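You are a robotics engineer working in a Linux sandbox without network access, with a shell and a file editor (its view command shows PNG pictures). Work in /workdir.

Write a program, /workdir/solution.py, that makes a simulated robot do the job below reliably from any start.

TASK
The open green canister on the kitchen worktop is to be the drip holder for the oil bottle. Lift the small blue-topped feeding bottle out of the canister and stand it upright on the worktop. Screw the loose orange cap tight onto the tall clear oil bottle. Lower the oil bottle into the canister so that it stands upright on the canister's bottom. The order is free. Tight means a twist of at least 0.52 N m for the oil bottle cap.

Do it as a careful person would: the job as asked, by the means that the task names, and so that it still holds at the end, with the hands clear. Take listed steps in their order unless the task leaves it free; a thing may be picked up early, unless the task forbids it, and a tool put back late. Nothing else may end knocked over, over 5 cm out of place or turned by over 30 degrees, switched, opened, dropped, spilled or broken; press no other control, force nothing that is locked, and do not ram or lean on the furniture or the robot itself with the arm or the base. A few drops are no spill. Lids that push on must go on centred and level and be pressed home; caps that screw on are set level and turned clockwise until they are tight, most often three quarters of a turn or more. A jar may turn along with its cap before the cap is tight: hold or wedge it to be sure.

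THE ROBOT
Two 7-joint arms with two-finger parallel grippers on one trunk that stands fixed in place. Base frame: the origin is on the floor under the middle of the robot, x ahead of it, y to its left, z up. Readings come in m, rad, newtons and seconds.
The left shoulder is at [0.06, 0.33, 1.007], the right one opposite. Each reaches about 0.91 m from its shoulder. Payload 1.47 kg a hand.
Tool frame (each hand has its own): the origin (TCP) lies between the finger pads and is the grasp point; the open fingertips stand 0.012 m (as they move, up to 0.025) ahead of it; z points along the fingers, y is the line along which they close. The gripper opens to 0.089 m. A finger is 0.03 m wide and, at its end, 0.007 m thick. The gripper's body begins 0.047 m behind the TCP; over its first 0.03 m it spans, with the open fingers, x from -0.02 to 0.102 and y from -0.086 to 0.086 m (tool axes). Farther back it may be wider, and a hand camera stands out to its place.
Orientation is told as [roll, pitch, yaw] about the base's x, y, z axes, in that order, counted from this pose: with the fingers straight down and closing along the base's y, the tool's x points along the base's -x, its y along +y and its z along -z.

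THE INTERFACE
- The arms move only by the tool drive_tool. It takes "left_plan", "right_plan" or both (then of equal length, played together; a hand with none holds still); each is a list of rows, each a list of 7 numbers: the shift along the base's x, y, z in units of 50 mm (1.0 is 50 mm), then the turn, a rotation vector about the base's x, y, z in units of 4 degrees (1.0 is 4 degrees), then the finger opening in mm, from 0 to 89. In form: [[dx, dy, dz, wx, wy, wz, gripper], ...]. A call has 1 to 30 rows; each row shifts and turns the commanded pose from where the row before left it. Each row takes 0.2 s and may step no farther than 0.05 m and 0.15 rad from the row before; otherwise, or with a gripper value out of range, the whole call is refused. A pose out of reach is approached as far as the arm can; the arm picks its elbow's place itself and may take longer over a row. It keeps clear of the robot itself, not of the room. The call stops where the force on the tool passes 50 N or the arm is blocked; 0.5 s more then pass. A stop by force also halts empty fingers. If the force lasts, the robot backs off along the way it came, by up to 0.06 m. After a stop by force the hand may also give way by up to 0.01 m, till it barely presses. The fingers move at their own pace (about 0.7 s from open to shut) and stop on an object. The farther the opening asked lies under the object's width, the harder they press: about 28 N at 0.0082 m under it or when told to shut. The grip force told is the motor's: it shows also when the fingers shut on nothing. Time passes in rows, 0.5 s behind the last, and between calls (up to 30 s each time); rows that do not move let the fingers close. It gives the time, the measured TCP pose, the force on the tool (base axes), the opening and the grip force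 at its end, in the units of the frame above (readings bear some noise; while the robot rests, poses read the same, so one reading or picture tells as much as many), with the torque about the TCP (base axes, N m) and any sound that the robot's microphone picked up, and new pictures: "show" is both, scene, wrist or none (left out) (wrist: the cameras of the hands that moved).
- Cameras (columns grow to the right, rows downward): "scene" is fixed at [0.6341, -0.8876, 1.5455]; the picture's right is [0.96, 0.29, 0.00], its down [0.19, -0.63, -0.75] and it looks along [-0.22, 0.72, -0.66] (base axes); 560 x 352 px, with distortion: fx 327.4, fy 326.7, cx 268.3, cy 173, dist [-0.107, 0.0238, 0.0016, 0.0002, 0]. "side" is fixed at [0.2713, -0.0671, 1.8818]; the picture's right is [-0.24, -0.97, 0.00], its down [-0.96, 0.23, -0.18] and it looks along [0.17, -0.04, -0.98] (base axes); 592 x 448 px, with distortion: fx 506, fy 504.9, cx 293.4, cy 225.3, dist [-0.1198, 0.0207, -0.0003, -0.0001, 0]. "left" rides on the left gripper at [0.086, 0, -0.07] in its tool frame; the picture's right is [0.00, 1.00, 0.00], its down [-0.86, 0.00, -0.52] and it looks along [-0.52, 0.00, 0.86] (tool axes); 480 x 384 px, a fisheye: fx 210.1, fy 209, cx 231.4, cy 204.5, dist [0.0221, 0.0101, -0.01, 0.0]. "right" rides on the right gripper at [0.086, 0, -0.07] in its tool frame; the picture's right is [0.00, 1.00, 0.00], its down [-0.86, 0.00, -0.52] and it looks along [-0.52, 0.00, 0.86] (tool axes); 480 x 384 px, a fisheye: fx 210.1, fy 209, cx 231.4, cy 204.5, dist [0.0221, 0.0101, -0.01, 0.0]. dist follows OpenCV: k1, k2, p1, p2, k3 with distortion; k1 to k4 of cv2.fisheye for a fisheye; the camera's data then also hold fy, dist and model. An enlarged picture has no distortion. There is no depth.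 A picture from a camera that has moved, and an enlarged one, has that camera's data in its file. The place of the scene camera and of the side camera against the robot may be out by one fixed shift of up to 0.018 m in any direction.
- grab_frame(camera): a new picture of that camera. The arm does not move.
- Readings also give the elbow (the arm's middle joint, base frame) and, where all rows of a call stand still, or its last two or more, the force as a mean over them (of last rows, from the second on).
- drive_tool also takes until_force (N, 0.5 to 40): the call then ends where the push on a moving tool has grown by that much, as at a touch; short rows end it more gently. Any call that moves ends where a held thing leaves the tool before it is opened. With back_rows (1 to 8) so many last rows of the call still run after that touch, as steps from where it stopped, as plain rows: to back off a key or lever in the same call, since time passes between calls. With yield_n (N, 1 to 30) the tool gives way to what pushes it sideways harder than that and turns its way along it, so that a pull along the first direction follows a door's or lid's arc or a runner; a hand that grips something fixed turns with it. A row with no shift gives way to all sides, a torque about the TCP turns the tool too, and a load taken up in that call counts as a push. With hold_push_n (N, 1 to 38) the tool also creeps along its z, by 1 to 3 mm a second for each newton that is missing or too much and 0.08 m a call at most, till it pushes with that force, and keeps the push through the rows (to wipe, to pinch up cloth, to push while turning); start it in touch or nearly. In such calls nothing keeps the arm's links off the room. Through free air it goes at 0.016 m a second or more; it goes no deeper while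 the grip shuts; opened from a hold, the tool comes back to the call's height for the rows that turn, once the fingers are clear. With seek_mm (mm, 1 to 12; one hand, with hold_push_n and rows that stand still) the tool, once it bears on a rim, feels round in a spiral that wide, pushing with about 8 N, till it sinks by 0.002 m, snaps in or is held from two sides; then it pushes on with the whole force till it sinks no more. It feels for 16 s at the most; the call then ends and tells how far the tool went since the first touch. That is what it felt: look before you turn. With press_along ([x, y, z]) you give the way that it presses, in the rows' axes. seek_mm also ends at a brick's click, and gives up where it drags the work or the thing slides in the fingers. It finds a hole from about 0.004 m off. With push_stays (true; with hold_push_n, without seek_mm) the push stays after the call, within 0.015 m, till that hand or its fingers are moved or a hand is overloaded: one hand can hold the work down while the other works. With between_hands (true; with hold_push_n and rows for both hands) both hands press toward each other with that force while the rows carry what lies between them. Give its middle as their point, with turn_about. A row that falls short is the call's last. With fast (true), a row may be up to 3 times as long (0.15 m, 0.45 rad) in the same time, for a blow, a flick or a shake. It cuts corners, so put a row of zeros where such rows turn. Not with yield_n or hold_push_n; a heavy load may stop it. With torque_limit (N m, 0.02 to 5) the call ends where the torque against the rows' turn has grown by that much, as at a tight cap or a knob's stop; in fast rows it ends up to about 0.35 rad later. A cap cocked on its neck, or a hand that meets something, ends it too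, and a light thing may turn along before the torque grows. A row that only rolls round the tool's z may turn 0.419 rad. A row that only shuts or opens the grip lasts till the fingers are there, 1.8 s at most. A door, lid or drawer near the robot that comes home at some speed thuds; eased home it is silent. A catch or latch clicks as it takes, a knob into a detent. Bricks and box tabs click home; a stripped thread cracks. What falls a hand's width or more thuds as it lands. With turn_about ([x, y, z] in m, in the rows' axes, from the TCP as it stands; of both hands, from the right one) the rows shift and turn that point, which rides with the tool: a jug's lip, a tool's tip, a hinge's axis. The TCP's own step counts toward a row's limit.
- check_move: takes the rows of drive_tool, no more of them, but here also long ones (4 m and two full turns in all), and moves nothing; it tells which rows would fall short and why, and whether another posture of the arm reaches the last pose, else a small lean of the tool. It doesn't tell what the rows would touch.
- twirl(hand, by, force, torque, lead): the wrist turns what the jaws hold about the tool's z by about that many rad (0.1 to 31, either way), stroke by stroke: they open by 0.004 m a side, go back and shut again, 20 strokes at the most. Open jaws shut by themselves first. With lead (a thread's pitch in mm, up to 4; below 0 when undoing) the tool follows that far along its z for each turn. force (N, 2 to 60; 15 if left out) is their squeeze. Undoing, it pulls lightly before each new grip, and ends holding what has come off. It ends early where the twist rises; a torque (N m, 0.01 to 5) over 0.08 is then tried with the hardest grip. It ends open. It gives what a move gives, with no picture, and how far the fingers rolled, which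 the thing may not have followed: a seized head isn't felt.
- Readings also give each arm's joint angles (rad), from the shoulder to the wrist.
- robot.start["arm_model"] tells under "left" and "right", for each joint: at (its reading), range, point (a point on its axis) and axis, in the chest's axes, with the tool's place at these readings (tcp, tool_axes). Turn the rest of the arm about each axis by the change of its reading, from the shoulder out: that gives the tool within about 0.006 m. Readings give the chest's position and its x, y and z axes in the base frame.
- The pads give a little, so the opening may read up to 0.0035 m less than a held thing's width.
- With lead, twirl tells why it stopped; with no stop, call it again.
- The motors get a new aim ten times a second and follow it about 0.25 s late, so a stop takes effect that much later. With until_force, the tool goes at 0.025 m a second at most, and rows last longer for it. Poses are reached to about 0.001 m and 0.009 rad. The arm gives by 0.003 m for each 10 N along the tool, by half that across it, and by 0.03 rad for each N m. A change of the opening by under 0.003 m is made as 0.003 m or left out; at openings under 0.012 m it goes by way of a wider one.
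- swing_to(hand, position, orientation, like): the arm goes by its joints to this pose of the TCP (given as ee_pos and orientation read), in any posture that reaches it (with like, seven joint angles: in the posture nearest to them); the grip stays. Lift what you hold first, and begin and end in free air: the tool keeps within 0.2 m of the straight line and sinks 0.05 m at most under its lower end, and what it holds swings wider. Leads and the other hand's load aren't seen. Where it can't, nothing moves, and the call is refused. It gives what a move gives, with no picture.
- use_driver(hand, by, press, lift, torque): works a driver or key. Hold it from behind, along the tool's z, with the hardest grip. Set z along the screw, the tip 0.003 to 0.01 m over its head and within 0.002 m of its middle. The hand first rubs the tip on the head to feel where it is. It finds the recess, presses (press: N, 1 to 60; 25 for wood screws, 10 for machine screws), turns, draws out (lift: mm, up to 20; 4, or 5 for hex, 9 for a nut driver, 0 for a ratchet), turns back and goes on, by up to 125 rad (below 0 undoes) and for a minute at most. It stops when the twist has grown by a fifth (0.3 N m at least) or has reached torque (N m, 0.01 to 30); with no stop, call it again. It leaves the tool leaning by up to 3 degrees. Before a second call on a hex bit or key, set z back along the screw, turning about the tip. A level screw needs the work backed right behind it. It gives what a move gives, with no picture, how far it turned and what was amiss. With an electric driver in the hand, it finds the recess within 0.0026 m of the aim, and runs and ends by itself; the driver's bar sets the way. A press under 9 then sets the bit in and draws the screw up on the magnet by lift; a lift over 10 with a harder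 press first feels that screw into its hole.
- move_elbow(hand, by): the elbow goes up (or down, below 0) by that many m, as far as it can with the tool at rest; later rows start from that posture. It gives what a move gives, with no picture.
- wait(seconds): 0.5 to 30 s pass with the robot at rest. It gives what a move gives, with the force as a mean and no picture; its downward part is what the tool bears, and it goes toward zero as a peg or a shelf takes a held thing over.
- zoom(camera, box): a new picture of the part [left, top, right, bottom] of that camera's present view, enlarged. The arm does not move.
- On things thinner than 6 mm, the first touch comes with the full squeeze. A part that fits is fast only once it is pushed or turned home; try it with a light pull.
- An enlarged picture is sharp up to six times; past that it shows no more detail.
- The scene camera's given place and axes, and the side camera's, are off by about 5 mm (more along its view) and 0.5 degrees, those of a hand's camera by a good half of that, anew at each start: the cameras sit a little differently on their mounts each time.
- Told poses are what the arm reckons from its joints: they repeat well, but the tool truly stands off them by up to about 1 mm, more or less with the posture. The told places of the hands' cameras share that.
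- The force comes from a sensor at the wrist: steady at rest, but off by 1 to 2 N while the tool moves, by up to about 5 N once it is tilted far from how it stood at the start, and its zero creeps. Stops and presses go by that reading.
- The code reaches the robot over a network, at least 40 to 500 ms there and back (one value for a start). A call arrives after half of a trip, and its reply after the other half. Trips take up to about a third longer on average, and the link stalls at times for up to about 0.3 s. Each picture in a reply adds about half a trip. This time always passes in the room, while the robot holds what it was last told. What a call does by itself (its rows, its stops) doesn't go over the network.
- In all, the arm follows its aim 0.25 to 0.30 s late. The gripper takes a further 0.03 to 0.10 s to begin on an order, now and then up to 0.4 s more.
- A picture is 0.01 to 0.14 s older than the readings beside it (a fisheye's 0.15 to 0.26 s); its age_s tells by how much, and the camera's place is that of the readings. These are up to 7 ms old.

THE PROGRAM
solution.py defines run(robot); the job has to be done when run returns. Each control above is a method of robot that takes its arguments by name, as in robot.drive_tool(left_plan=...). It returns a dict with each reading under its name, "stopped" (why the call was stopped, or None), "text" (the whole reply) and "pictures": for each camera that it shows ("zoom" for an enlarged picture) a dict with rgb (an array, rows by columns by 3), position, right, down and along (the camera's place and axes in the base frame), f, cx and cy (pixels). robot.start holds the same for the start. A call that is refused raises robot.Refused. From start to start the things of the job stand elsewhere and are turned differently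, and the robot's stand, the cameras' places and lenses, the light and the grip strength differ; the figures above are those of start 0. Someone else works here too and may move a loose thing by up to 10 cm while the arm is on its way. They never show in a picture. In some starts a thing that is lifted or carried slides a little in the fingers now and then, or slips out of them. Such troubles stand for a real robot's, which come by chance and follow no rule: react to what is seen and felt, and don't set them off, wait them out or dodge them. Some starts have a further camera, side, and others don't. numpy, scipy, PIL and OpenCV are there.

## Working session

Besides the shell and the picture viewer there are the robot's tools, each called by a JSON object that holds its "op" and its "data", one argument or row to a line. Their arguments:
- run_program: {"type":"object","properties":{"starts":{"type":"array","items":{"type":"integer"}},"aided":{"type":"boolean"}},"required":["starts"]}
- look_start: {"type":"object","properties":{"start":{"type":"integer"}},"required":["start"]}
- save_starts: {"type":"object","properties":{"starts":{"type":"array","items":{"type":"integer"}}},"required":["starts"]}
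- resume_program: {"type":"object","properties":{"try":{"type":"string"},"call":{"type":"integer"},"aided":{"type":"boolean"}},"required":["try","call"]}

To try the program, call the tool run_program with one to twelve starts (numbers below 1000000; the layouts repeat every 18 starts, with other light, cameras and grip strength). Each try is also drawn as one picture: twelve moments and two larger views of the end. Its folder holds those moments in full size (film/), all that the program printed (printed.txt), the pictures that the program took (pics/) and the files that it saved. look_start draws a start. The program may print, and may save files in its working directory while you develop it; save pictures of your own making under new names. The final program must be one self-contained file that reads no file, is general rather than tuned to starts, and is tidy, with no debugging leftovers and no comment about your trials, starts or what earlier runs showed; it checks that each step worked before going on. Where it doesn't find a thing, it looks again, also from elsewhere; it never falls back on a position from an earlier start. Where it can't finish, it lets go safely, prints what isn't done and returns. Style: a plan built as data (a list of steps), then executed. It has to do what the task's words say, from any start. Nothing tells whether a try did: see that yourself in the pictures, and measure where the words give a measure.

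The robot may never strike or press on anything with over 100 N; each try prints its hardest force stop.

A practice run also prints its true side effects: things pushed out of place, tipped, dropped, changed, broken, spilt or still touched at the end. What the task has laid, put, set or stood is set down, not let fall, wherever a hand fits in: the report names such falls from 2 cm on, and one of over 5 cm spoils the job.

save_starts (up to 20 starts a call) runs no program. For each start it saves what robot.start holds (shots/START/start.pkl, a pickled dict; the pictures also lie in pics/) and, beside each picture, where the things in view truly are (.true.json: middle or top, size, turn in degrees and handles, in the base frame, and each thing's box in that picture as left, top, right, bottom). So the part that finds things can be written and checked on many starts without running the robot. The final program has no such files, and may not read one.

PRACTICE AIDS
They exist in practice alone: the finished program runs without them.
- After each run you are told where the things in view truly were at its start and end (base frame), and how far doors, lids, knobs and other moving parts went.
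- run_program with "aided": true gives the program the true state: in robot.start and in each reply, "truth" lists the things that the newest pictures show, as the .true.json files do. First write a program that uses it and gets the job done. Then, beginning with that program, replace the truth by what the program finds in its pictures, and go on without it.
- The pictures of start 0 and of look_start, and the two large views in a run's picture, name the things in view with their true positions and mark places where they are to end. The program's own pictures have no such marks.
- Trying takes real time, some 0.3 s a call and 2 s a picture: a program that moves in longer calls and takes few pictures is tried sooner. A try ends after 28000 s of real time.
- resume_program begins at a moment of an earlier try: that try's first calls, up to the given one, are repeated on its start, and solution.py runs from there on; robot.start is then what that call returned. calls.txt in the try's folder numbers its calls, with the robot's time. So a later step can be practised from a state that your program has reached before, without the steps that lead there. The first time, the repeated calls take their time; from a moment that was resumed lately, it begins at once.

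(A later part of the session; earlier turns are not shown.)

```bash
cd /workdir && ls dev && wc -l dev/main.py && sed -n 1,380p dev/main.py
```

```text
base.py
calib.py
cam.py
data.py
e1.py
e2.py
e3.py
e4.py
e5.py
e6.py
e7.py
held.py
kin.py
lg.sh
main.py
main_v1.py
main_v2.py
main_v3a.py
mk.sh
mkr.sh
mont.py
off.py
qs.py
reach.py
slides.py
stats.py
t1.py
t2.py
t3.py
t4.py
t5.py
t6.py
t7.py
t8.py
t9.py
trace.py
v.sh
vis.py
x1.py
x2.py
x3.py
1030 dev/main.py
"""Cap the oil bottle, take the feeding bottle out of the canister and stand the oil bottle in its place.

The right hand holds the oil bottle on the worktop while the left hand screws the cap on; the right hand
then moves both bottles. Things are found by their coloured outlines in the pictures of the hands' cameras.
Lengths are in m and angles in rad; only finger openings are in mm. The place of a thing is the middle of its foot.
"""
from collections import namedtuple
from itertools import product

import cv2
import numpy as np
from scipy.optimize import minimize
from scipy.spatial.transform import Rotation

deg = np.radians
UP = np.array([0.0, 0.0, 1.0])
FINGERS_DOWN = np.diag([-1.0, 1.0, -1.0])

# ------------------------------------------------------------------------------------------------ the things

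# colour: weights on R, G and B; circles: radius and height of the two edges of the part that has this colour.
Thing = namedtuple("Thing", "name colour circles hollow radius height")
ORANGE, BLUE, GREEN = (1.0, -1.0, 0.0), (-1.0, 0.3, 0.7), (-1.0, 1.5, -0.5)
BOTTLE = Thing("open oil bottle", ORANGE, ((0.0202, 0.1753), (0.0201, 0.1773)), True, 0.031, 0.198)
CAP = Thing("cap", ORANGE, ((0.0212, 0.0), (0.0210, 0.0194)), False, 0.021, 0.049)
CAPPED = Thing("capped oil bottle", ORANGE, ((0.0209, 0.1766), (0.0208, 0.2012)), False, 0.031, 0.231)
FEEDER = Thing("feeding bottle", BLUE, ((0.021, 0.128), (0.021, 0.150)), False, 0.025, 0.150)
CANISTER = Thing("canister", GREEN, ((0.0508, 0.0), (0.0553, 0.1425)), False, 0.055, 0.142)
CANISTER_FLOOR = 0.004
CAP_SEAT = 0.184
TWIST = 0.72

# pieces: strength of colour, and radius and height of the two ends, of each convex piece that shows the colour;
# lies: slope of the axis and height of the foot for each way in which the thing may come to rest after a fall;
# grip, tilt: how far from its foot and with what tilt of the fingers it is taken to be stood up again.
Shape = namedtuple("Shape", "pieces lies grip tilt")
SHAPES = {
    CAP: Shape(((1.0, *CAP.circles), (1.0, (0.0055, 0.019), (0.002, 0.049))),
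               ((deg(90), 0.0), (0.0, 0.021), (deg(-33), 0.0284)), 0.016, deg(-20)),
    CAPPED: Shape(((1.0, *CAPPED.circles), (1.0, (0.0055, 0.201), (0.002, 0.231))), ((0.0, 0.031),), 0.11, 0.0),
    FEEDER: Shape(((0.45, (0.025, 0.0), (0.025, 0.128)), (1.0, *FEEDER.circles)), ((0.0, 0.025),), 0.085, 0.0),
}
Pose = namedtuple("Pose", "score foot axis")

# ------------------------------------------------------------------------------------------------- the robot

SHOULDERS = {"left": np.array([0.06, 0.33, 1.007]), "right": np.array([0.06, -0.33, 1.007])}
POSTURES = {"left": [0.1, -0.7, 0.0, 2.1, 0.25, 1.4, -0.7], "right": [-0.8, -0.95, 0.4, 2.3, 0.6, 1.3, -0.55]}
LOOKOUTS = [  # x, y and bearing of the right hand as it looks down on the worktop
    (0.40, -0.34, 0.0), (0.45, -0.16, 0.0), (0.44, 0.05, deg(10)), (0.34, -0.08, deg(20)), (0.54, -0.28, 0.0), (0.38, -0.46, 0.0),
]
RESTS = {"left": (0.34, 0.28, deg(-50)), "right": LOOKOUTS[0]}
LOOKOUT_HEIGHT, LOOKOUT_TILT = 1.17, deg(30)
WORK_AREA = np.array([[0.26, -0.62], [0.86, 0.16]])
ARM_LENGTH, HAND_LENGTH = 0.72, 0.276
HOVER = 0.25
WRIST_RANGE = 2.6
CAPPING_BEARING, FEEDER_BEARING, CARRY_BEARING = deg(85), deg(60), deg(78)
FINGERTIPS, LOW_GRIP = 0.0215, 0.029
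HAND = np.array([  # spheres that cover a hand: x, y, z in its tool frame, and radius
    [0, 0.04, 0, 0.018], [0, -0.04, 0, 0.018], [0, 0.05, -0.04, 0.025], [0, -0.05, -0.04, 0.025],
    [0, 0.05, -0.075, 0.035], [0, -0.05, -0.075, 0.035], [0.07, 0, -0.075, 0.032],
    [0, 0, -0.12, 0.05], [0, 0, -0.18, 0.055], [0, 0, -0.24, 0.06],
])

# height of the TCP over the thing's foot, tilt of the fingers, opening to come and go with, reading when shut
Grasp = namedtuple("Grasp", "height tilt opening width")
GRASPS = {
    BOTTLE: Grasp(0.075, deg(90), 89, 0.057),
    CAP: Grasp(0.027, 0.0, 60, 0.041),
    FEEDER: Grasp(0.130, deg(28), 59, 0.049),
    CAPPED: Grasp(0.148, deg(65), 68, 0.057),
}


class Setback(Exception):
    """A step has not worked out."""


def require(condition, complaint):
    if not condition:
        raise Setback(complaint)


# -------------------------------------------------------------------------------------------------- geometry

def unit(vectors):
    return vectors / np.maximum(np.linalg.norm(vectors, axis=-1, keepdims=True), 1e-9)


def at(point, z):
    return np.array([point[0], point[1], z])


def apart(a, b):
    """Distance over the ground."""
    return np.linalg.norm(a[..., :2] - b[..., :2], axis=-1)


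def heading(bearing):
    return np.array([np.cos(bearing), np.sin(bearing), 0.0])


def unwrapped(angle, about):
    return about + (angle - about + np.pi) % (2 * np.pi) - np.pi


def tool(bearing, tilt):
    """Axes of a hand whose camera side faces `bearing` and whose fingers are raised that way by `tilt`."""
    x = np.cos(tilt) * heading(bearing) + np.sin(tilt) * UP
    z = np.sin(tilt) * heading(bearing) - np.cos(tilt) * UP
    return np.stack([x, np.cross(z, x), z], 1)


def grid(low, high, pace):
    ticks = (np.arange(a, b + pace / 2, pace) for a, b in zip(low, high))
    return np.stack(np.meshgrid(*ticks, indexing="ij"), -1)


def gap(spheres, radii, places):
    """Least distance of a group of spheres from the things standing at `places`."""
    gaps = [np.hypot(np.maximum(apart(spheres, foot) - thing.radius, 0),
                     np.maximum(spheres[..., 2] - foot[..., 2] - thing.height, 0)) - radii
            for thing, foot in places.items()]
    return np.min(gaps, axis=(0, -1))


def hand_gap(position, bearing, tilt, places):
    return gap(position[..., None, :] + HAND[:, :3] @ tool(bearing, tilt).T, HAND[:, 3], places)


def lack(value, wanted):
    return np.maximum(wanted - value, 0)


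# ---------------------------------------------------------------------------------------------------- seeing

class View:
    """A picture of a hand's camera, plain or enlarged."""

    def __init__(self, picture, correction):
        self.picture = picture
        self.eye = np.array(picture["position"], float) + correction
        self.axes = np.array([picture[key] for key in ("right", "down", "along")], float)
        self.rgb = np.asarray(picture["rgb"], np.float32)

    def project(self, points):
        lens = self.picture
        x, y, z = np.moveaxis((points - self.eye) @ self.axes.T, -1, 0)
        if lens.get("model") == "fisheye":
            radius = np.hypot(x, y) + 1e-12
            angle = np.minimum(np.arctan2(radius, z), 1.45)
            scale = angle * np.polyval([*lens["dist"][::-1], 1.0], angle**2) / radius
        else:
            scale = 1 / np.maximum(z, 1e-3)
        return np.stack([lens["cx"] + lens["f"] * x * scale, lens["cy"] + lens.get("fy", lens["f"]) * y * scale], -1)

    def tint(self, colour, least=0):
        """How much of the colour each pixel has, whatever its brightness."""
        return np.maximum(self.rgb @ np.float32(colour) / (self.rgb.sum(-1) + 20), least)

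    def sample(self, image, points):
        pixels = self.project(points).astype(np.float32)
        values = cv2.remap(image, pixels.reshape(len(pixels), -1, 2), None, cv2.INTER_LINEAR, borderValue=np.nan)
        return values.reshape(pixels.shape[:-1])


def outline(thing, feet, eye, count, arc=np.pi):
    """Points on the outline that the coloured part of an upright thing shows to `eye`, and their outward normals.

    They reach from its far side round by `arc` either way.
    """
    x, y, _ = feet.reshape(-1, 3).mean(0) - eye
    spokes = np.array([heading(np.arctan2(y, x) + arc * (2 * i + 1 - count) / count) for i in range(count)])

    def normals_at(points):
        normals = unit(np.cross(np.cross(UP, spokes), eye - points))
        return normals * np.sign((normals * spokes).sum(-1, keepdims=True))

    low, high = (feet[..., None, :] + height * UP + radius * spokes for radius, height in thing.circles)
    points = np.where(((low - high) * normals_at(high)).sum(-1, keepdims=True) > 0, low, high)
    return points, normals_at(points)


def likeness(view, image, thing, feet):
    """For each place, the share of the outline that has the thing's colour inside and not outside."""
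    points, normals = outline(thing, feet, view.eye, 20)
    depths = np.array([[-0.008], [-0.0015 if thing.hollow else -0.004], [0.005]])
    deep, rim, outside = np.moveaxis(view.sample(image, points[:, :, None] + depths * normals[:, :, None]), -1, 0)
    contrast = 2 * (rim - np.maximum(deep, outside)) if thing.hollow else np.minimum(rim, deep) - outside
    return np.nan_to_num(np.clip(contrast / 0.25, -0.2, 1)).mean(-1)


def guesses(view, thing, low, high):
    """The likeliest places of the thing within a box, best first."""
    feet = grid(low, high, 0.0025 if thing.hollow else 0.004).reshape(-1, 3)
    image = view.tint(thing.colour)
    scores = np.concatenate([likeness(view, image, thing, feet[i:i + 2000]) for i in range(0, len(feet), 2000)])
    for _ in range(3):
        if scores.max() < 0.3:
            return
        near = np.linalg.norm(feet - feet[np.argmax(scores)], axis=-1) < 0.025
        yield np.average(feet, 0, near * lack(0.85 * scores.max(), scores))
        scores[near] = 0


def edge_offsets(view, image, points, normals, span, pixel):
    """How far along each normal the colour ends, and whether it ends clearly."""
    pace = max(pixel / 2, span / 40)
    width = int(np.ceil(max(1.5 * pixel, 0.0008) / pace))
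    half = int(np.ceil(span / pace)) + width
    offsets = np.arange(-half, half + 1) * pace
    profiles = view.sample(image, points[:, None] + offsets[:, None] * normals[:, None])
    kernel = np.r_[np.ones(width), 0, -np.ones(width)] / width
    drops = np.nan_to_num(np.lib.stride_tricks.sliding_window_view(profiles, len(kernel), 1) @ kernel)
    offsets = offsets[width:-width]
    best = np.argmax(drops * (1 - 0.4 * (offsets / offsets[-1]) ** 2), 1)
    strength = drops[np.arange(len(best)), best]
    nearby = np.abs(offsets - offsets[best, None]) <= width * pace
    peaks = np.maximum(drops - 0.7 * strength[:, None], 0) * nearby + 1e-12
    return peaks @ offsets / peaks.sum(1), strength > 0.08


def fit(view, thing, foot, arc):
    """Shift the thing's outline onto the colour edges; gives its place and the share of the outline that fits."""
    image = view.tint(thing.colour)
    for span in (0.008, 0.005, 0.003, 0.002, 0.002):
        points, normals = outline(thing, foot, view.eye, 90, arc)
        pixel = np.linalg.norm(points.mean(0) - view.eye) / view.picture["f"]
        offsets, clear = edge_offsets(view, image, points, normals, span, pixel)
        slack, shift = max(pixel, 0.0004), np.zeros(3)
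        for scale in (span / 2, span / 4, span / 8, 0, 0):
            weights = clear / (1 + ((offsets - normals @ shift) / max(scale, slack)) ** 2) ** 2
            shift = np.linalg.solve(normals.T * weights @ normals + 20 * span * np.eye(3), normals.T @ (weights * offsets))
        foot = foot + shift
    return foot, np.mean(clear & (np.abs(offsets - normals @ shift) < 2 * slack))


def patches(views, thing, points):
    """The middles of the patches on a level grid that have the thing's colour in at least two views."""
    tints = np.sort([np.nan_to_num(view.sample(view.tint(thing.colour), points)) for view in views], 0)[-2]
    _, _, stats, middles = cv2.connectedComponentsWithStats(np.uint8(tints > 0.17))
    return [points[int(row), int(column)] for (column, row), area in zip(middles, stats[:, -1]) if 60 < area < 1500]


def resemblance(view, image, thing, foot, axis):
    """Correlation of the colours with the silhouette that the thing has in this pose."""
    angles = np.linspace(0, 2 * np.pi, 20, endpoint=False)
    ring = np.c_[np.cos(angles), np.sin(angles)] @ np.linalg.svd([axis])[2][1:]
    scale = 1000 * np.linalg.norm(foot - view.eye) / view.picture["f"]
    pieces = [(strength, scale * view.project(np.concatenate([foot + height * axis + radius * ring for radius, height in ends])))
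              for strength, *ends in SHAPES[thing].pieces]
    pixels = np.concatenate([piece for _, piece in pieces])
    corner, size = pixels.min(0) - 12, np.int32(np.ptp(pixels, axis=0) + 25)
    model = np.zeros(size[::-1], np.float32)
    for strength, piece in pieces:
        cv2.fillConvexPoly(model, cv2.convexHull(np.int32(np.round(piece - corner))), strength)
    seen = cv2.warpAffine(image, np.c_[scale * np.eye(2), -corner], tuple(size.tolist()))
    near = cv2.dilate(model, np.ones((21, 21))) > 0
    return np.corrcoef(model[near], seen[near])[0, 1] if seen[near].std() > 0.02 else 0.0


def best_pose(views, thing, middle, level):
    """The pose after a fall that suits the two clearest views best, with the coloured part near `middle`."""
    images = [view.tint(thing.colour, -0.12) for view in views]

    def pose(place, slope, lift):
        axis = np.cos(slope) * heading(50 * place[2]) + np.sin(slope) * UP
        foot = at(place - np.mean(thing.circles, 0)[1] * axis, level + lift)
        scores = sorted(resemblance(view, image, thing, foot, axis) for view, image in zip(views, images))
        return Pose(np.mean(scores[-2:]), foot, axis)

    poses = []
    for lie in SHAPES[thing].lies:
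        starts = sorted((at(middle, yaw / 50) for yaw in deg(np.arange(0, 360, 15))), key=lambda p: -pose(p, *lie).score)
        for start in starts[:3]:
            options = dict(initial_simplex=start + 0.004 * np.eye(4, 3), xatol=0.0003, fatol=1)
            best = minimize(lambda place: -pose(place, *lie).score, start, method="Nelder-Mead", options=options)
            poses.append(pose(best.x, *lie))
    return max(poses, key=lambda pose: pose.score)


def agreement(views, points):
    """How well two views agree on the speckles at each point of a level grid; it is high only on the bare worktop."""
    def blur(image, sigma):
        return cv2.GaussianBlur(image, (0, 0), sigma)

    shades = [np.nan_to_num(view.sample(np.log(view.rgb.sum(-1) + 30), points)) for view in views]
    scores = []
    for a, b in zip(*(np.gradient(blur(shade, 1)) for shade in shades)):
        energy = np.sqrt(blur(a * a, 6) * blur(b * b, 6))
        scores.append(blur(a * b, 6) / (energy + 0.3 * np.median(energy) + 1e-9))
    return np.min(scores, 0)


def level_grid(area, z):
    return grid(at(area[0], z), at(area[1], z), 0.002)[:, :, 0]


def worktop_level(views):
    middle = WORK_AREA.mean(0) + [[-0.14, -0.2], [0.1, 0.2]]
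    heights = np.arange(0.70, 0.90, 0.002)
    scores = [agreement(views, level_grid(middle, z)).mean() for z in heights]
    require(max(scores) > 0.25, "the worktop is not to be made out")
    return heights[np.argmax(scores)]


# ---------------------------------------------------------------------------------------------------- an arm

class Arm:
    def __init__(self, robot, name):
        self.robot, self.name = robot, name
        self.reply = robot.start
        self.aim = self.position
        self.opening = 89
        self.load = None
        self.berth = None  # the position and attitude in which the load can be let go
        self.camera_shift = np.zeros(3)

    def read(self, key):
        return np.array(self.reply[f"{self.name}_{key}"], float)

    @property
    def position(self):
        return self.read("ee_pos")

    @property
    def axes(self):
        return Rotation.from_euler("xyz", self.read("orientation")).as_matrix() @ FINGERS_DOWN

    @property
    def wrist(self):
        return self.read("joint angles")[6]

    @property
    def attitude(self):
        """Bearing and tilt; the bearing is counted so that turning to another one keeps the wrist in its range."""
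        _, y, z = self.axes.T
        bearing = unwrapped(np.arctan2(y[0], -y[1]), self.outward(self.position))
        return bearing, np.arctan2(z @ heading(bearing), -z[2])

    def outward(self, point):
        x, y, _ = point - SHOULDERS[self.name]
        return np.arctan2(y, x)

    def reach(self, z):
        """How far from its shoulder the hand gets at this height with its fingers down."""
        return np.sqrt(ARM_LENGTH**2 - (z + HAND_LENGTH - SHOULDERS[self.name][2]) ** 2)

    def overreach(self, position, attitude):
        wrist = position - HAND_LENGTH * tool(*attitude)[:, 2]
        return lack(ARM_LENGTH, np.linalg.norm(wrist - SHOULDERS[self.name], axis=-1))

    def within_reach(self, point):
        return point - lack(self.reach(point[2]), apart(point, SHOULDERS[self.name])) * heading(self.outward(point))

    def row(self, shift=(0, 0, 0), turn=(0, 0, 0)):
        return [*map(float, np.divide(shift, 0.05)), *map(float, np.divide(turn, deg(4))), float(self.opening)]

    def drive(self, rows, **options):
        """Run the rows; tells whether they were stopped."""
        for first in range(0, len(rows), 30):
            part = rows[first:first + 30]
            self.reply = self.robot.drive_tool(**{f"{self.name}_plan": part}, **options)
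            lag = self.aim + 0.05 * np.sum(part, 0)[:3] - self.position
            self.aim = self.position + (0 if options or np.linalg.norm(lag) > 0.003 else lag / 2)
            if self.load and (self.read("grip_width") < 0.025 or "left the tool" in str(self.reply["stopped"])):
                lost, self.load = self.load, None
                raise Setback(f"the {lost.name} has slipped out of the fingers")
            if self.reply["stopped"]:
                return True
        return False

    def rows_to(self, target, attitude, pace):
        shift, start = target - self.aim, self.attitude
        end = start if attitude is None else attitude
        turn = np.linalg.norm(np.subtract(end, start))
        count = int(np.ceil(max(np.linalg.norm(shift) / pace, turn / (0.07 if self.load else 0.12), 1)))
        frames = [self.axes] + [tool(*between) for between in np.linspace(start, end, count + 1)[1:]]
        return [self.row(shift / count, Rotation.from_matrix(new @ old.T).as_rotvec())
```

```bash
cd /workdir && sed -n 380,720p dev/main.py
```

```text
        return [self.row(shift / count, Rotation.from_matrix(new @ old.T).as_rotvec())
                for old, new in zip(frames, frames[1:])]

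    def move(self, target, attitude=None, pace=None):
        """Go straight through free air and come to rest."""
        stopped = self.drive(self.rows_to(target, attitude, pace or (0.022 if self.load else 0.04)) + [self.row()])
        require(not stopped, f"the {self.name} hand was stopped on its way")
        require(np.linalg.norm(self.position - target) < 0.008, f"the {self.name} hand does not get to its aim")

    def feel(self, target, attitude=None, force=4, pace=0.003):
        """Go slowly as far as the target or a touch; tells whether there was a touch."""
        return self.drive(self.rows_to(target, attitude, pace), until_force=force)

    def roll(self, angle, pace=0.35, **options):
        """Turn a hand that points down about its own axis, anticlockwise from above."""
        count = int(np.ceil(abs(angle) / pace + 1e-9))
        return self.drive([self.row(turn=angle / count * UP)] * count + [self.row()], **options)

    def open(self, opening):
        self.load, self.opening = None, opening
        self.drive([self.row()])

    def shut_on(self, thing, slack=0.006):
        self.open(0)
        require(abs(self.read("grip_width") - GRASPS[thing].width) < slack, f"the {thing.name} is not in the fingers")
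        self.load, self.berth = thing, (self.position, self.attitude)

    def unfold(self):
        x, y, bearing = RESTS[self.name]
        orientation = Rotation.from_matrix(tool(bearing, LOOKOUT_TILT) @ FINGERS_DOWN).as_euler("xyz")
        self.reply = self.robot.swing_to(hand=self.name, position=[x, y, LOOKOUT_HEIGHT],
                                         orientation=orientation.tolist(), like=POSTURES[self.name])
        self.aim = self.position
        require(np.linalg.norm(self.position - [x, y, LOOKOUT_HEIGHT]) < 0.01, f"the {self.name} arm is held up")

    def look_out(self, x, y, bearing, z=LOOKOUT_HEIGHT):
        self.move(np.array([x, y, z]), (bearing, LOOKOUT_TILT))

    def view(self):
        return View(self.robot.grab_frame(camera=self.name)["pictures"][self.name], self.axes @ self.camera_shift)

    def enlarge(self, view, points):
        pixels, size = view.project(points), view.rgb.shape[1::-1]
        half = max(40, 0.5 * np.ptp(pixels, axis=0).max() + 14)
        middle = (pixels.min(0) + pixels.max(0)) / 2
        box = np.clip([middle - half, middle + half], 0, size)
        if half > 110 or np.ptp(box, axis=0).min() < 30:
            return view
        reply = self.robot.zoom(camera=self.name, box=box.astype(int).ravel().tolist())
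        return View(reply["pictures"]["zoom"], self.axes @ self.camera_shift)

    def find(self, thing, middle, spread, least=0.5):
        """The place of the thing if it is upright and within `spread` of `middle`, else None."""
        view, held = self.view(), thing is self.load
        arc = deg(100) if held and thing is CAP else np.pi  # the neck's ring may blend with the cap's lower edge
        for guess in guesses(view, thing, middle - spread, middle + spread):
            points, _ = outline(thing, guess, view.eye, 24)
            foot, quality = fit(self.enlarge(view, points), thing, guess, arc)
            sight = foot + np.mean(thing.circles, 0)[1] * UP - view.eye
            if quality > least and abs(foot[2] - middle[2]) < max(spread[2], 0.012) + 0.05 * abs(sight[2]):
                # From far above, the known height tells the distance better than the size does.
                return foot if held or sight[2] > -0.11 else foot + sight * (middle[2] - foot[2]) / sight[2]
        return None

    def load_place(self):
        """Where the foot of the held thing hangs now."""
        middle = self.position - (GRASPS[self.load].height + 0.008) * UP
        foot = self.find(self.load, middle, np.array([0.016, 0.016, 0.028]))
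        require(foot is not None, f"the {self.load.name} does not sit right in the fingers")
        return foot

    def true_up(self, foot):
        """Correct the camera's place by a thing just gripped, which stands at `foot` and midway between the fingers."""
        known = self.axes.T @ (foot - self.position) * (1, 0, 1)
        shift = self.camera_shift + known - self.axes.T @ (self.load_place() - self.position)
        require(np.abs(shift).max() < 0.01, f"the {self.load.name} is not gripped as meant")
        self.camera_shift = shift


# --------------------------------------------------------------------------------------------------- the job

class Job:
    def __init__(self, robot):
        self.left, self.right = Arm(robot, "left"), Arm(robot, "right")
        self.level = None
        self.floor_plan = self.bare = None
        self.place = dict.fromkeys((CANISTER, FEEDER, BOTTLE, CAP))
        self.fallen = {}

    # Keeping track of the things

    def others(self, *things):
        """The places of all things but those named."""
        return {thing: foot for thing, foot in self.place.items() if thing not in things}

    def resting(self, thing, foot):
        """The place put on what bears it: the worktop or the canister's bottom."""
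        return at(foot, self.level + CANISTER_FLOOR * (thing is not CANISTER and self.in_canister(foot)))

    def in_canister(self, point):
        return apart(point, self.place[CANISTER]) < CANISTER.radius

    def on_worktop(self, point):
        return self.bare[apart(self.floor_plan, point) < 0.07].sum() > 1200

    def spot(self, arm, thing, middle, spread):
        """Look for the thing where it was and, more strictly, round about; gives its place or None."""
        foot = None
        if self.place[thing] is not None:
            foot = arm.find(thing, self.place[thing], np.array([0.02, 0.02, 0.012]))
        if foot is None:
            foot = arm.find(thing, at(middle, self.level), at(spread, 0), least=0.68)
            if foot is None or not (thing is CANISTER or self.on_worktop(foot) or self.in_canister(foot)):
                return None
        return self.resting(thing, foot)

    def examine(self, thing, middle):
        """The pose of a thing that may have fallen, from two near views on the side away from its neighbour."""
        right, views = self.right, []
        bearing, half = right.outward(middle), 0.16 if thing is FEEDER else 0.04
        neighbour = min(self.others(thing).values(), key=lambda foot: apart(foot, middle))
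        aside = unit(at(middle - neighbour, 0))
        for side in (-0.05, 0.05):
            x, y, _ = middle - 0.06 * heading(bearing) + 0.05 * aside + side * np.cross(UP, aside)
            right.look_out(max(x, 0.33), y, bearing, self.level + 0.28)
            views.append(right.enlarge(right.view(), middle + half * np.r_[np.eye(3), -np.eye(3)]))
        return best_pose(views, thing, middle, self.level)

    def low_pose(self, thing, views):
        """The pose of a thing seen before if its coloured part is now down on the worktop, else None."""
        if thing in SHAPES and self.place[thing] is not None:
            for middle in patches(views, thing, self.floor_plan + 0.022 * UP):
                if self.on_worktop(middle) and best_pose(views, thing, middle, self.level).score > 0.77:
                    pose = self.examine(thing, middle)
                    if pose.score > 0.8:
                        return pose
        return None

    def search(self, thing, views):
        """Look for the thing, standing or fallen, all over the worktop and from one lookout after another."""
        for lookout in [None] + LOOKOUTS:
            if lookout:
                self.right.look_out(*lookout)
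            if lookout in LOOKOUTS[2:]:
                views = views + [self.right.view()]
            foot = self.spot(self.right, thing, WORK_AREA.mean(0), np.ptp(WORK_AREA, axis=0) / 2)
            pose = self.low_pose(thing, views)
            if pose:
                foot = at(pose.foot + SHAPES[thing].grip * pose.axis, self.level)
                if pose.axis[2] < 0.5:
                    self.fallen[thing] = pose
            if foot is not None:
                self.place[thing] = foot
                return
        raise Setback(f"the {thing.name} is not to be seen on the worktop")

    def confirm(self, arm, thing, slack=0.02):
        """See that the thing is still about where it was; gives its place as seen."""
        foot = self.spot(arm, thing, self.place[thing], (0.13, 0.13))
        require(foot is not None, f"the {thing.name} is no longer where it was")
        require(apart(foot, self.place[thing]) < slack, f"the {thing.name} has moved")
        return foot

    def vacate(self, thing):
        """Count as bare where the thing stands or lies, and the patches that it hides."""
        _, foot, axis = self.fallen.get(thing, (None, self.place[thing], UP))
        distance = np.min([apart(self.floor_plan, foot + along * axis) for along in np.linspace(0, thing.height, 6)], 0)
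        self.bare |= distance < thing.radius + 0.01
        disc = cv2.getStructuringElement(cv2.MORPH_ELLIPSE, (35, 35))
        self.bare |= (cv2.morphologyEx(self.bare.astype(np.uint8), cv2.MORPH_CLOSE, disc) > 0) & (distance < 0.12)

    def best_spot(self, thing, wish):
        """The place with bare worktop all round that costs least; `wish` gives the cost of places and their room."""
        self.vacate(thing)
        bare = self.bare.copy()
        for other, foot in self.others(thing).items():
            bare &= apart(self.floor_plan, foot) > other.radius
        room = 0.002 * cv2.distanceTransform(np.pad(bare, 1).astype(np.uint8), cv2.DIST_L2, 5)[1:-1:4, 1:-1:4]
        roomy = room > thing.radius + 0.004
        require(roomy.any(), f"there is no free place for the {thing.name}")
        spots = self.floor_plan[::4, ::4][roomy]
        spots[:, 2] = self.level
        return spots[np.argmin(wish(spots, room[roomy]) + 0.02 * apart(spots, self.place[thing]))]

    # Moves that the steps share

    def side_bearing(self, foot):
        """The bearing with which the right hand best reaches a place when its fingers are level."""
        return np.clip(deg(90) - (foot[0] - 0.38) * 1.8, deg(50), deg(95))

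    def roomy_bearing(self, thing, bearings, usual, standoff=0.0):
        """The bearing nearest to the usual one that leaves the hand room among the other things."""
        grasp, others = GRASPS[thing], self.others(thing)
        grip = self.place[thing] + grasp.height * UP

        def cost(bearing):
            path = np.linspace(grip, grip - standoff * heading(bearing), 3)
            return 100 * lack(hand_gap(path, bearing, grasp.tilt, others).min(), 0.03) + abs(bearing - usual)

        return min(bearings, key=cost)

    def approach(self, arm, thing, attitude, stations):
        """Pass the stations, given from the grasp, seeing at each that the thing is there; gives the grasp."""
        for station in stations:
            arm.move(self.place[thing] + GRASPS[thing].height * UP + station, attitude)
            self.place[thing] = self.confirm(arm, thing)
        grip = self.place[thing] + GRASPS[thing].height * UP
        arm.move(grip + stations[-1], attitude)
        return grip

    def capping_spot(self):
        """Where the left hand reaches the oil bottle from above and still has room to take the cap."""
        grasp, others, cap = GRASPS[BOTTLE], self.others(BOTTLE), self.place[CAP]
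        reach = self.left.reach(self.level + HOVER)
        first = self.side_bearing(self.place[BOTTLE])

        def cost(spots, room):
            way = np.linspace(self.place[BOTTLE], spots, 6)[1:]
            hand_room = np.min([hand_gap(feet + grasp.height * UP, bearing, grasp.tilt, others)
                                for feet, bearing in zip(way, np.linspace(first, CAPPING_BEARING, 6)[1:])], 0)
            bottle_room = gap(np.moveaxis(way, 0, 1), BOTTLE.radius, others)
            cap_room = hand_gap(spots + grasp.height * UP, CAPPING_BEARING, grasp.tilt, {CAP: cap})
            return (3 * lack(reach, apart(spots, SHOULDERS["left"])) + 0.3 * lack(room, 0.065)
                    + 2 * lack(hand_room, 0.02) + 2 * lack(bottle_room, 0.015) + lack(cap_room, 0.09)
                    + lack(apart(spots, cap), 0.14) + lack(apart(spots, self.place[CANISTER]), 0.18)
                    + 0.05 * apart(spots, cap))

        return self.best_spot(BOTTLE, cost)

    def cap_is_handy(self):
        spot, cap, grasp = self.capping_spot(), self.place[CAP], GRASPS[BOTTLE]
        return (max(self.left.overreach(foot + HOVER * UP, (0, 0)) for foot in (spot, cap)) < 0.006
                and apart(cap, spot) > 0.095 and apart(cap, self.place[CANISTER]) > 0.12
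                and hand_gap(spot + grasp.height * UP, CAPPING_BEARING, grasp.tilt, {CAP: cap}) > 0.055)

    def handy_spot(self):
        """A place for the cap near the left arm and clear of the other things."""
        def cost(spots, room):
            clearance = gap(spots[:, None], 0, self.others(CAP))
            return 3 * lack(room, 0.055) + 2 * lack(clearance, 0.1) + 0.3 * apart(spots, SHOULDERS["left"])

        return self.best_spot(CAP, cost)

    def open_spot(self, thing, height, attitude):
        """A place with room all round and for the hand that puts the thing there, out of the way of later moves."""
        others, grasp = self.others(thing), GRASPS[CAPPED]
        later = [foot + grasp.height * UP - back * heading(CARRY_BEARING)
                 for other, foot in others.items() if other in (CAPPED, CANISTER) for back in (0, 0.08)]

        def cost(spots, room):
            hand_room = hand_gap(spots + height * UP, *attitude, others)
            total = (3 * lack(room, 0.1) + lack(gap(spots[:, None], 0, others), 0.13) + 3 * lack(hand_room, 0.04)
                     + lack(spots[:, 1], -0.38) + 3 * self.right.overreach(spots + 0.25 * UP, (0, attitude[1] / 3)))
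            if thing is FEEDER:
                later_room = np.min([hand_gap(grip, CARRY_BEARING, grasp.tilt, {FEEDER: spots[:, None]}) for grip in later], 0)
                total += 2 * lack(later_room, 0.04)
            return total

        return self.best_spot(thing, cost)

    def set_down(self, arm, foot, attitude):
        """Lower the held thing onto the place till it bears."""
        hang = arm.position - arm.load_place()
        arm.move(at(foot + hang, arm.position[2]), attitude)
        if arm.position[2] - hang[2] > foot[2] + 0.04:
            touched = arm.feel(foot + hang + 0.02 * UP, attitude, pace=0.01)
            require(not touched, f"the {arm.load.name} meets something on its way down")
        require(arm.feel(foot + hang - 0.02 * UP, attitude, force=3, pace=0.002), f"nothing bears the {arm.load.name}")

    def withdraw(self, arm):
        """Take an empty hand up and away from the things."""
        if self.level and arm.position[2] < self.level + 0.27:
            arm.move(arm.position + 0.04 * UP)
            above = at(arm.position - 0.05 * arm.axes[:, 2], self.level + 0.31)
            arm.move(arm.within_reach(above) if arm is self.left else above)

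    def carry(self, arm, target, attitude, hang):
        """Take what hangs up to `hang` under the TCP to above the target, no higher than the things on its way ask."""
        way = np.linspace(arm.position, target, 10)
        heights = [thing.height for thing, foot in self.others(arm.load).items() if apart(way, foot).min() < thing.radius + 0.11]
        z = self.level + max(heights, default=0) + hang + 0.03
        arm.move(at(arm.position, max(z, arm.position[2])))
        arm.move(at(target, arm.position[2]), attitude)

    def release(self, arm):
        """Open the fingers a little and take them off the thing."""
        arm.open(min(89, max(1000 * arm.read("grip_width") + 12, 60)))
        if arm.attitude[1] > deg(68):
            arm.move(arm.position - 0.07 * arm.axes[:, 2])
        self.withdraw(arm)

    def let_go(self, arm):
        """Put back what the hand holds and take the hand to its lookout."""
        if arm.load:
            position, attitude = arm.berth
            if arm.position[2] > position[2] + 0.04:
                if apart(arm.position, position) > 0.01:
                    arm.move(at(arm.position, max(arm.position[2], position[2] + (0.22 if arm.load is CAP else 0.17))))
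                arm.move(at(position, arm.position[2]), attitude)
            arm.feel(at(arm.position, position[2] - 0.015), force=3, pace=0.004)
        if arm.opening == 0:
            self.release(arm)
        self.withdraw(arm)
        arm.look_out(*RESTS[arm.name])

    def pick_up(self, thing, attitudes, points):
        """Grip a thing low on the worktop in the first way that has room and is within reach; gives that way."""
        right, others = self.right, self.others(thing)

        def cost(way):
            attitude, grip = way[0], way[1] + LOW_GRIP * UP
            twist = attitude[0] - right.outward(grip)
            return (lack(twist, deg(-150)) + lack(deg(115), twist) + 10 * right.overreach(grip + 0.05 * UP, attitude)
                    + 10 * lack(hand_gap(grip, *attitude, others), 0.008))

        attitude, point = way = min(product(attitudes, points), key=cost)
        require(cost(way) < 0.15, f"the hand cannot get at the {thing.name}")
        right.opening = 70 if thing is CAP else 89
        above = point + 0.28 * UP
        right.move(above - 1.3 * right.overreach(above, attitude) * heading(right.outward(point)), attitude)
        right.move(point + 0.16 * UP, attitude)
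        right.feel(point + LOW_GRIP * UP, attitude, pace=0.005)
        require(right.position[2] < point[2] + LOW_GRIP + 0.006, f"the fingers do not get round the {thing.name}")
        right.shut_on(thing, 0.014)
        return way

    def put_down(self, spot, height, attitude):
        """Lower what the right hand holds `height` over its lowest point onto the spot, and leave it there."""
        right, thing = self.right, self.right.load
        right.move(spot + (height + 0.025) * UP, attitude)
        require(right.feel(spot + (height - 0.025) * UP, attitude, force=3, pace=0.002), f"nothing bears the {thing.name}")
        self.place[thing] = spot
        self.release(right)

    def stand_up(self, thing):
        """Stand a fallen thing up; if the hand cannot take it the right way, lay it out so that it can."""
        right, shape, middle = self.right, SHAPES[thing], self.place[thing]
        axis = unit(at(self.fallen[thing].axis, 0))
        height, raised = max(shape.grip, 0.023), shape.tilt + np.pi / 2
        spot = self.open_spot(thing, height, (CARRY_BEARING, raised))
        bearing, along = self.side_bearing(spot), np.arctan2(axis[1], axis[0])
```

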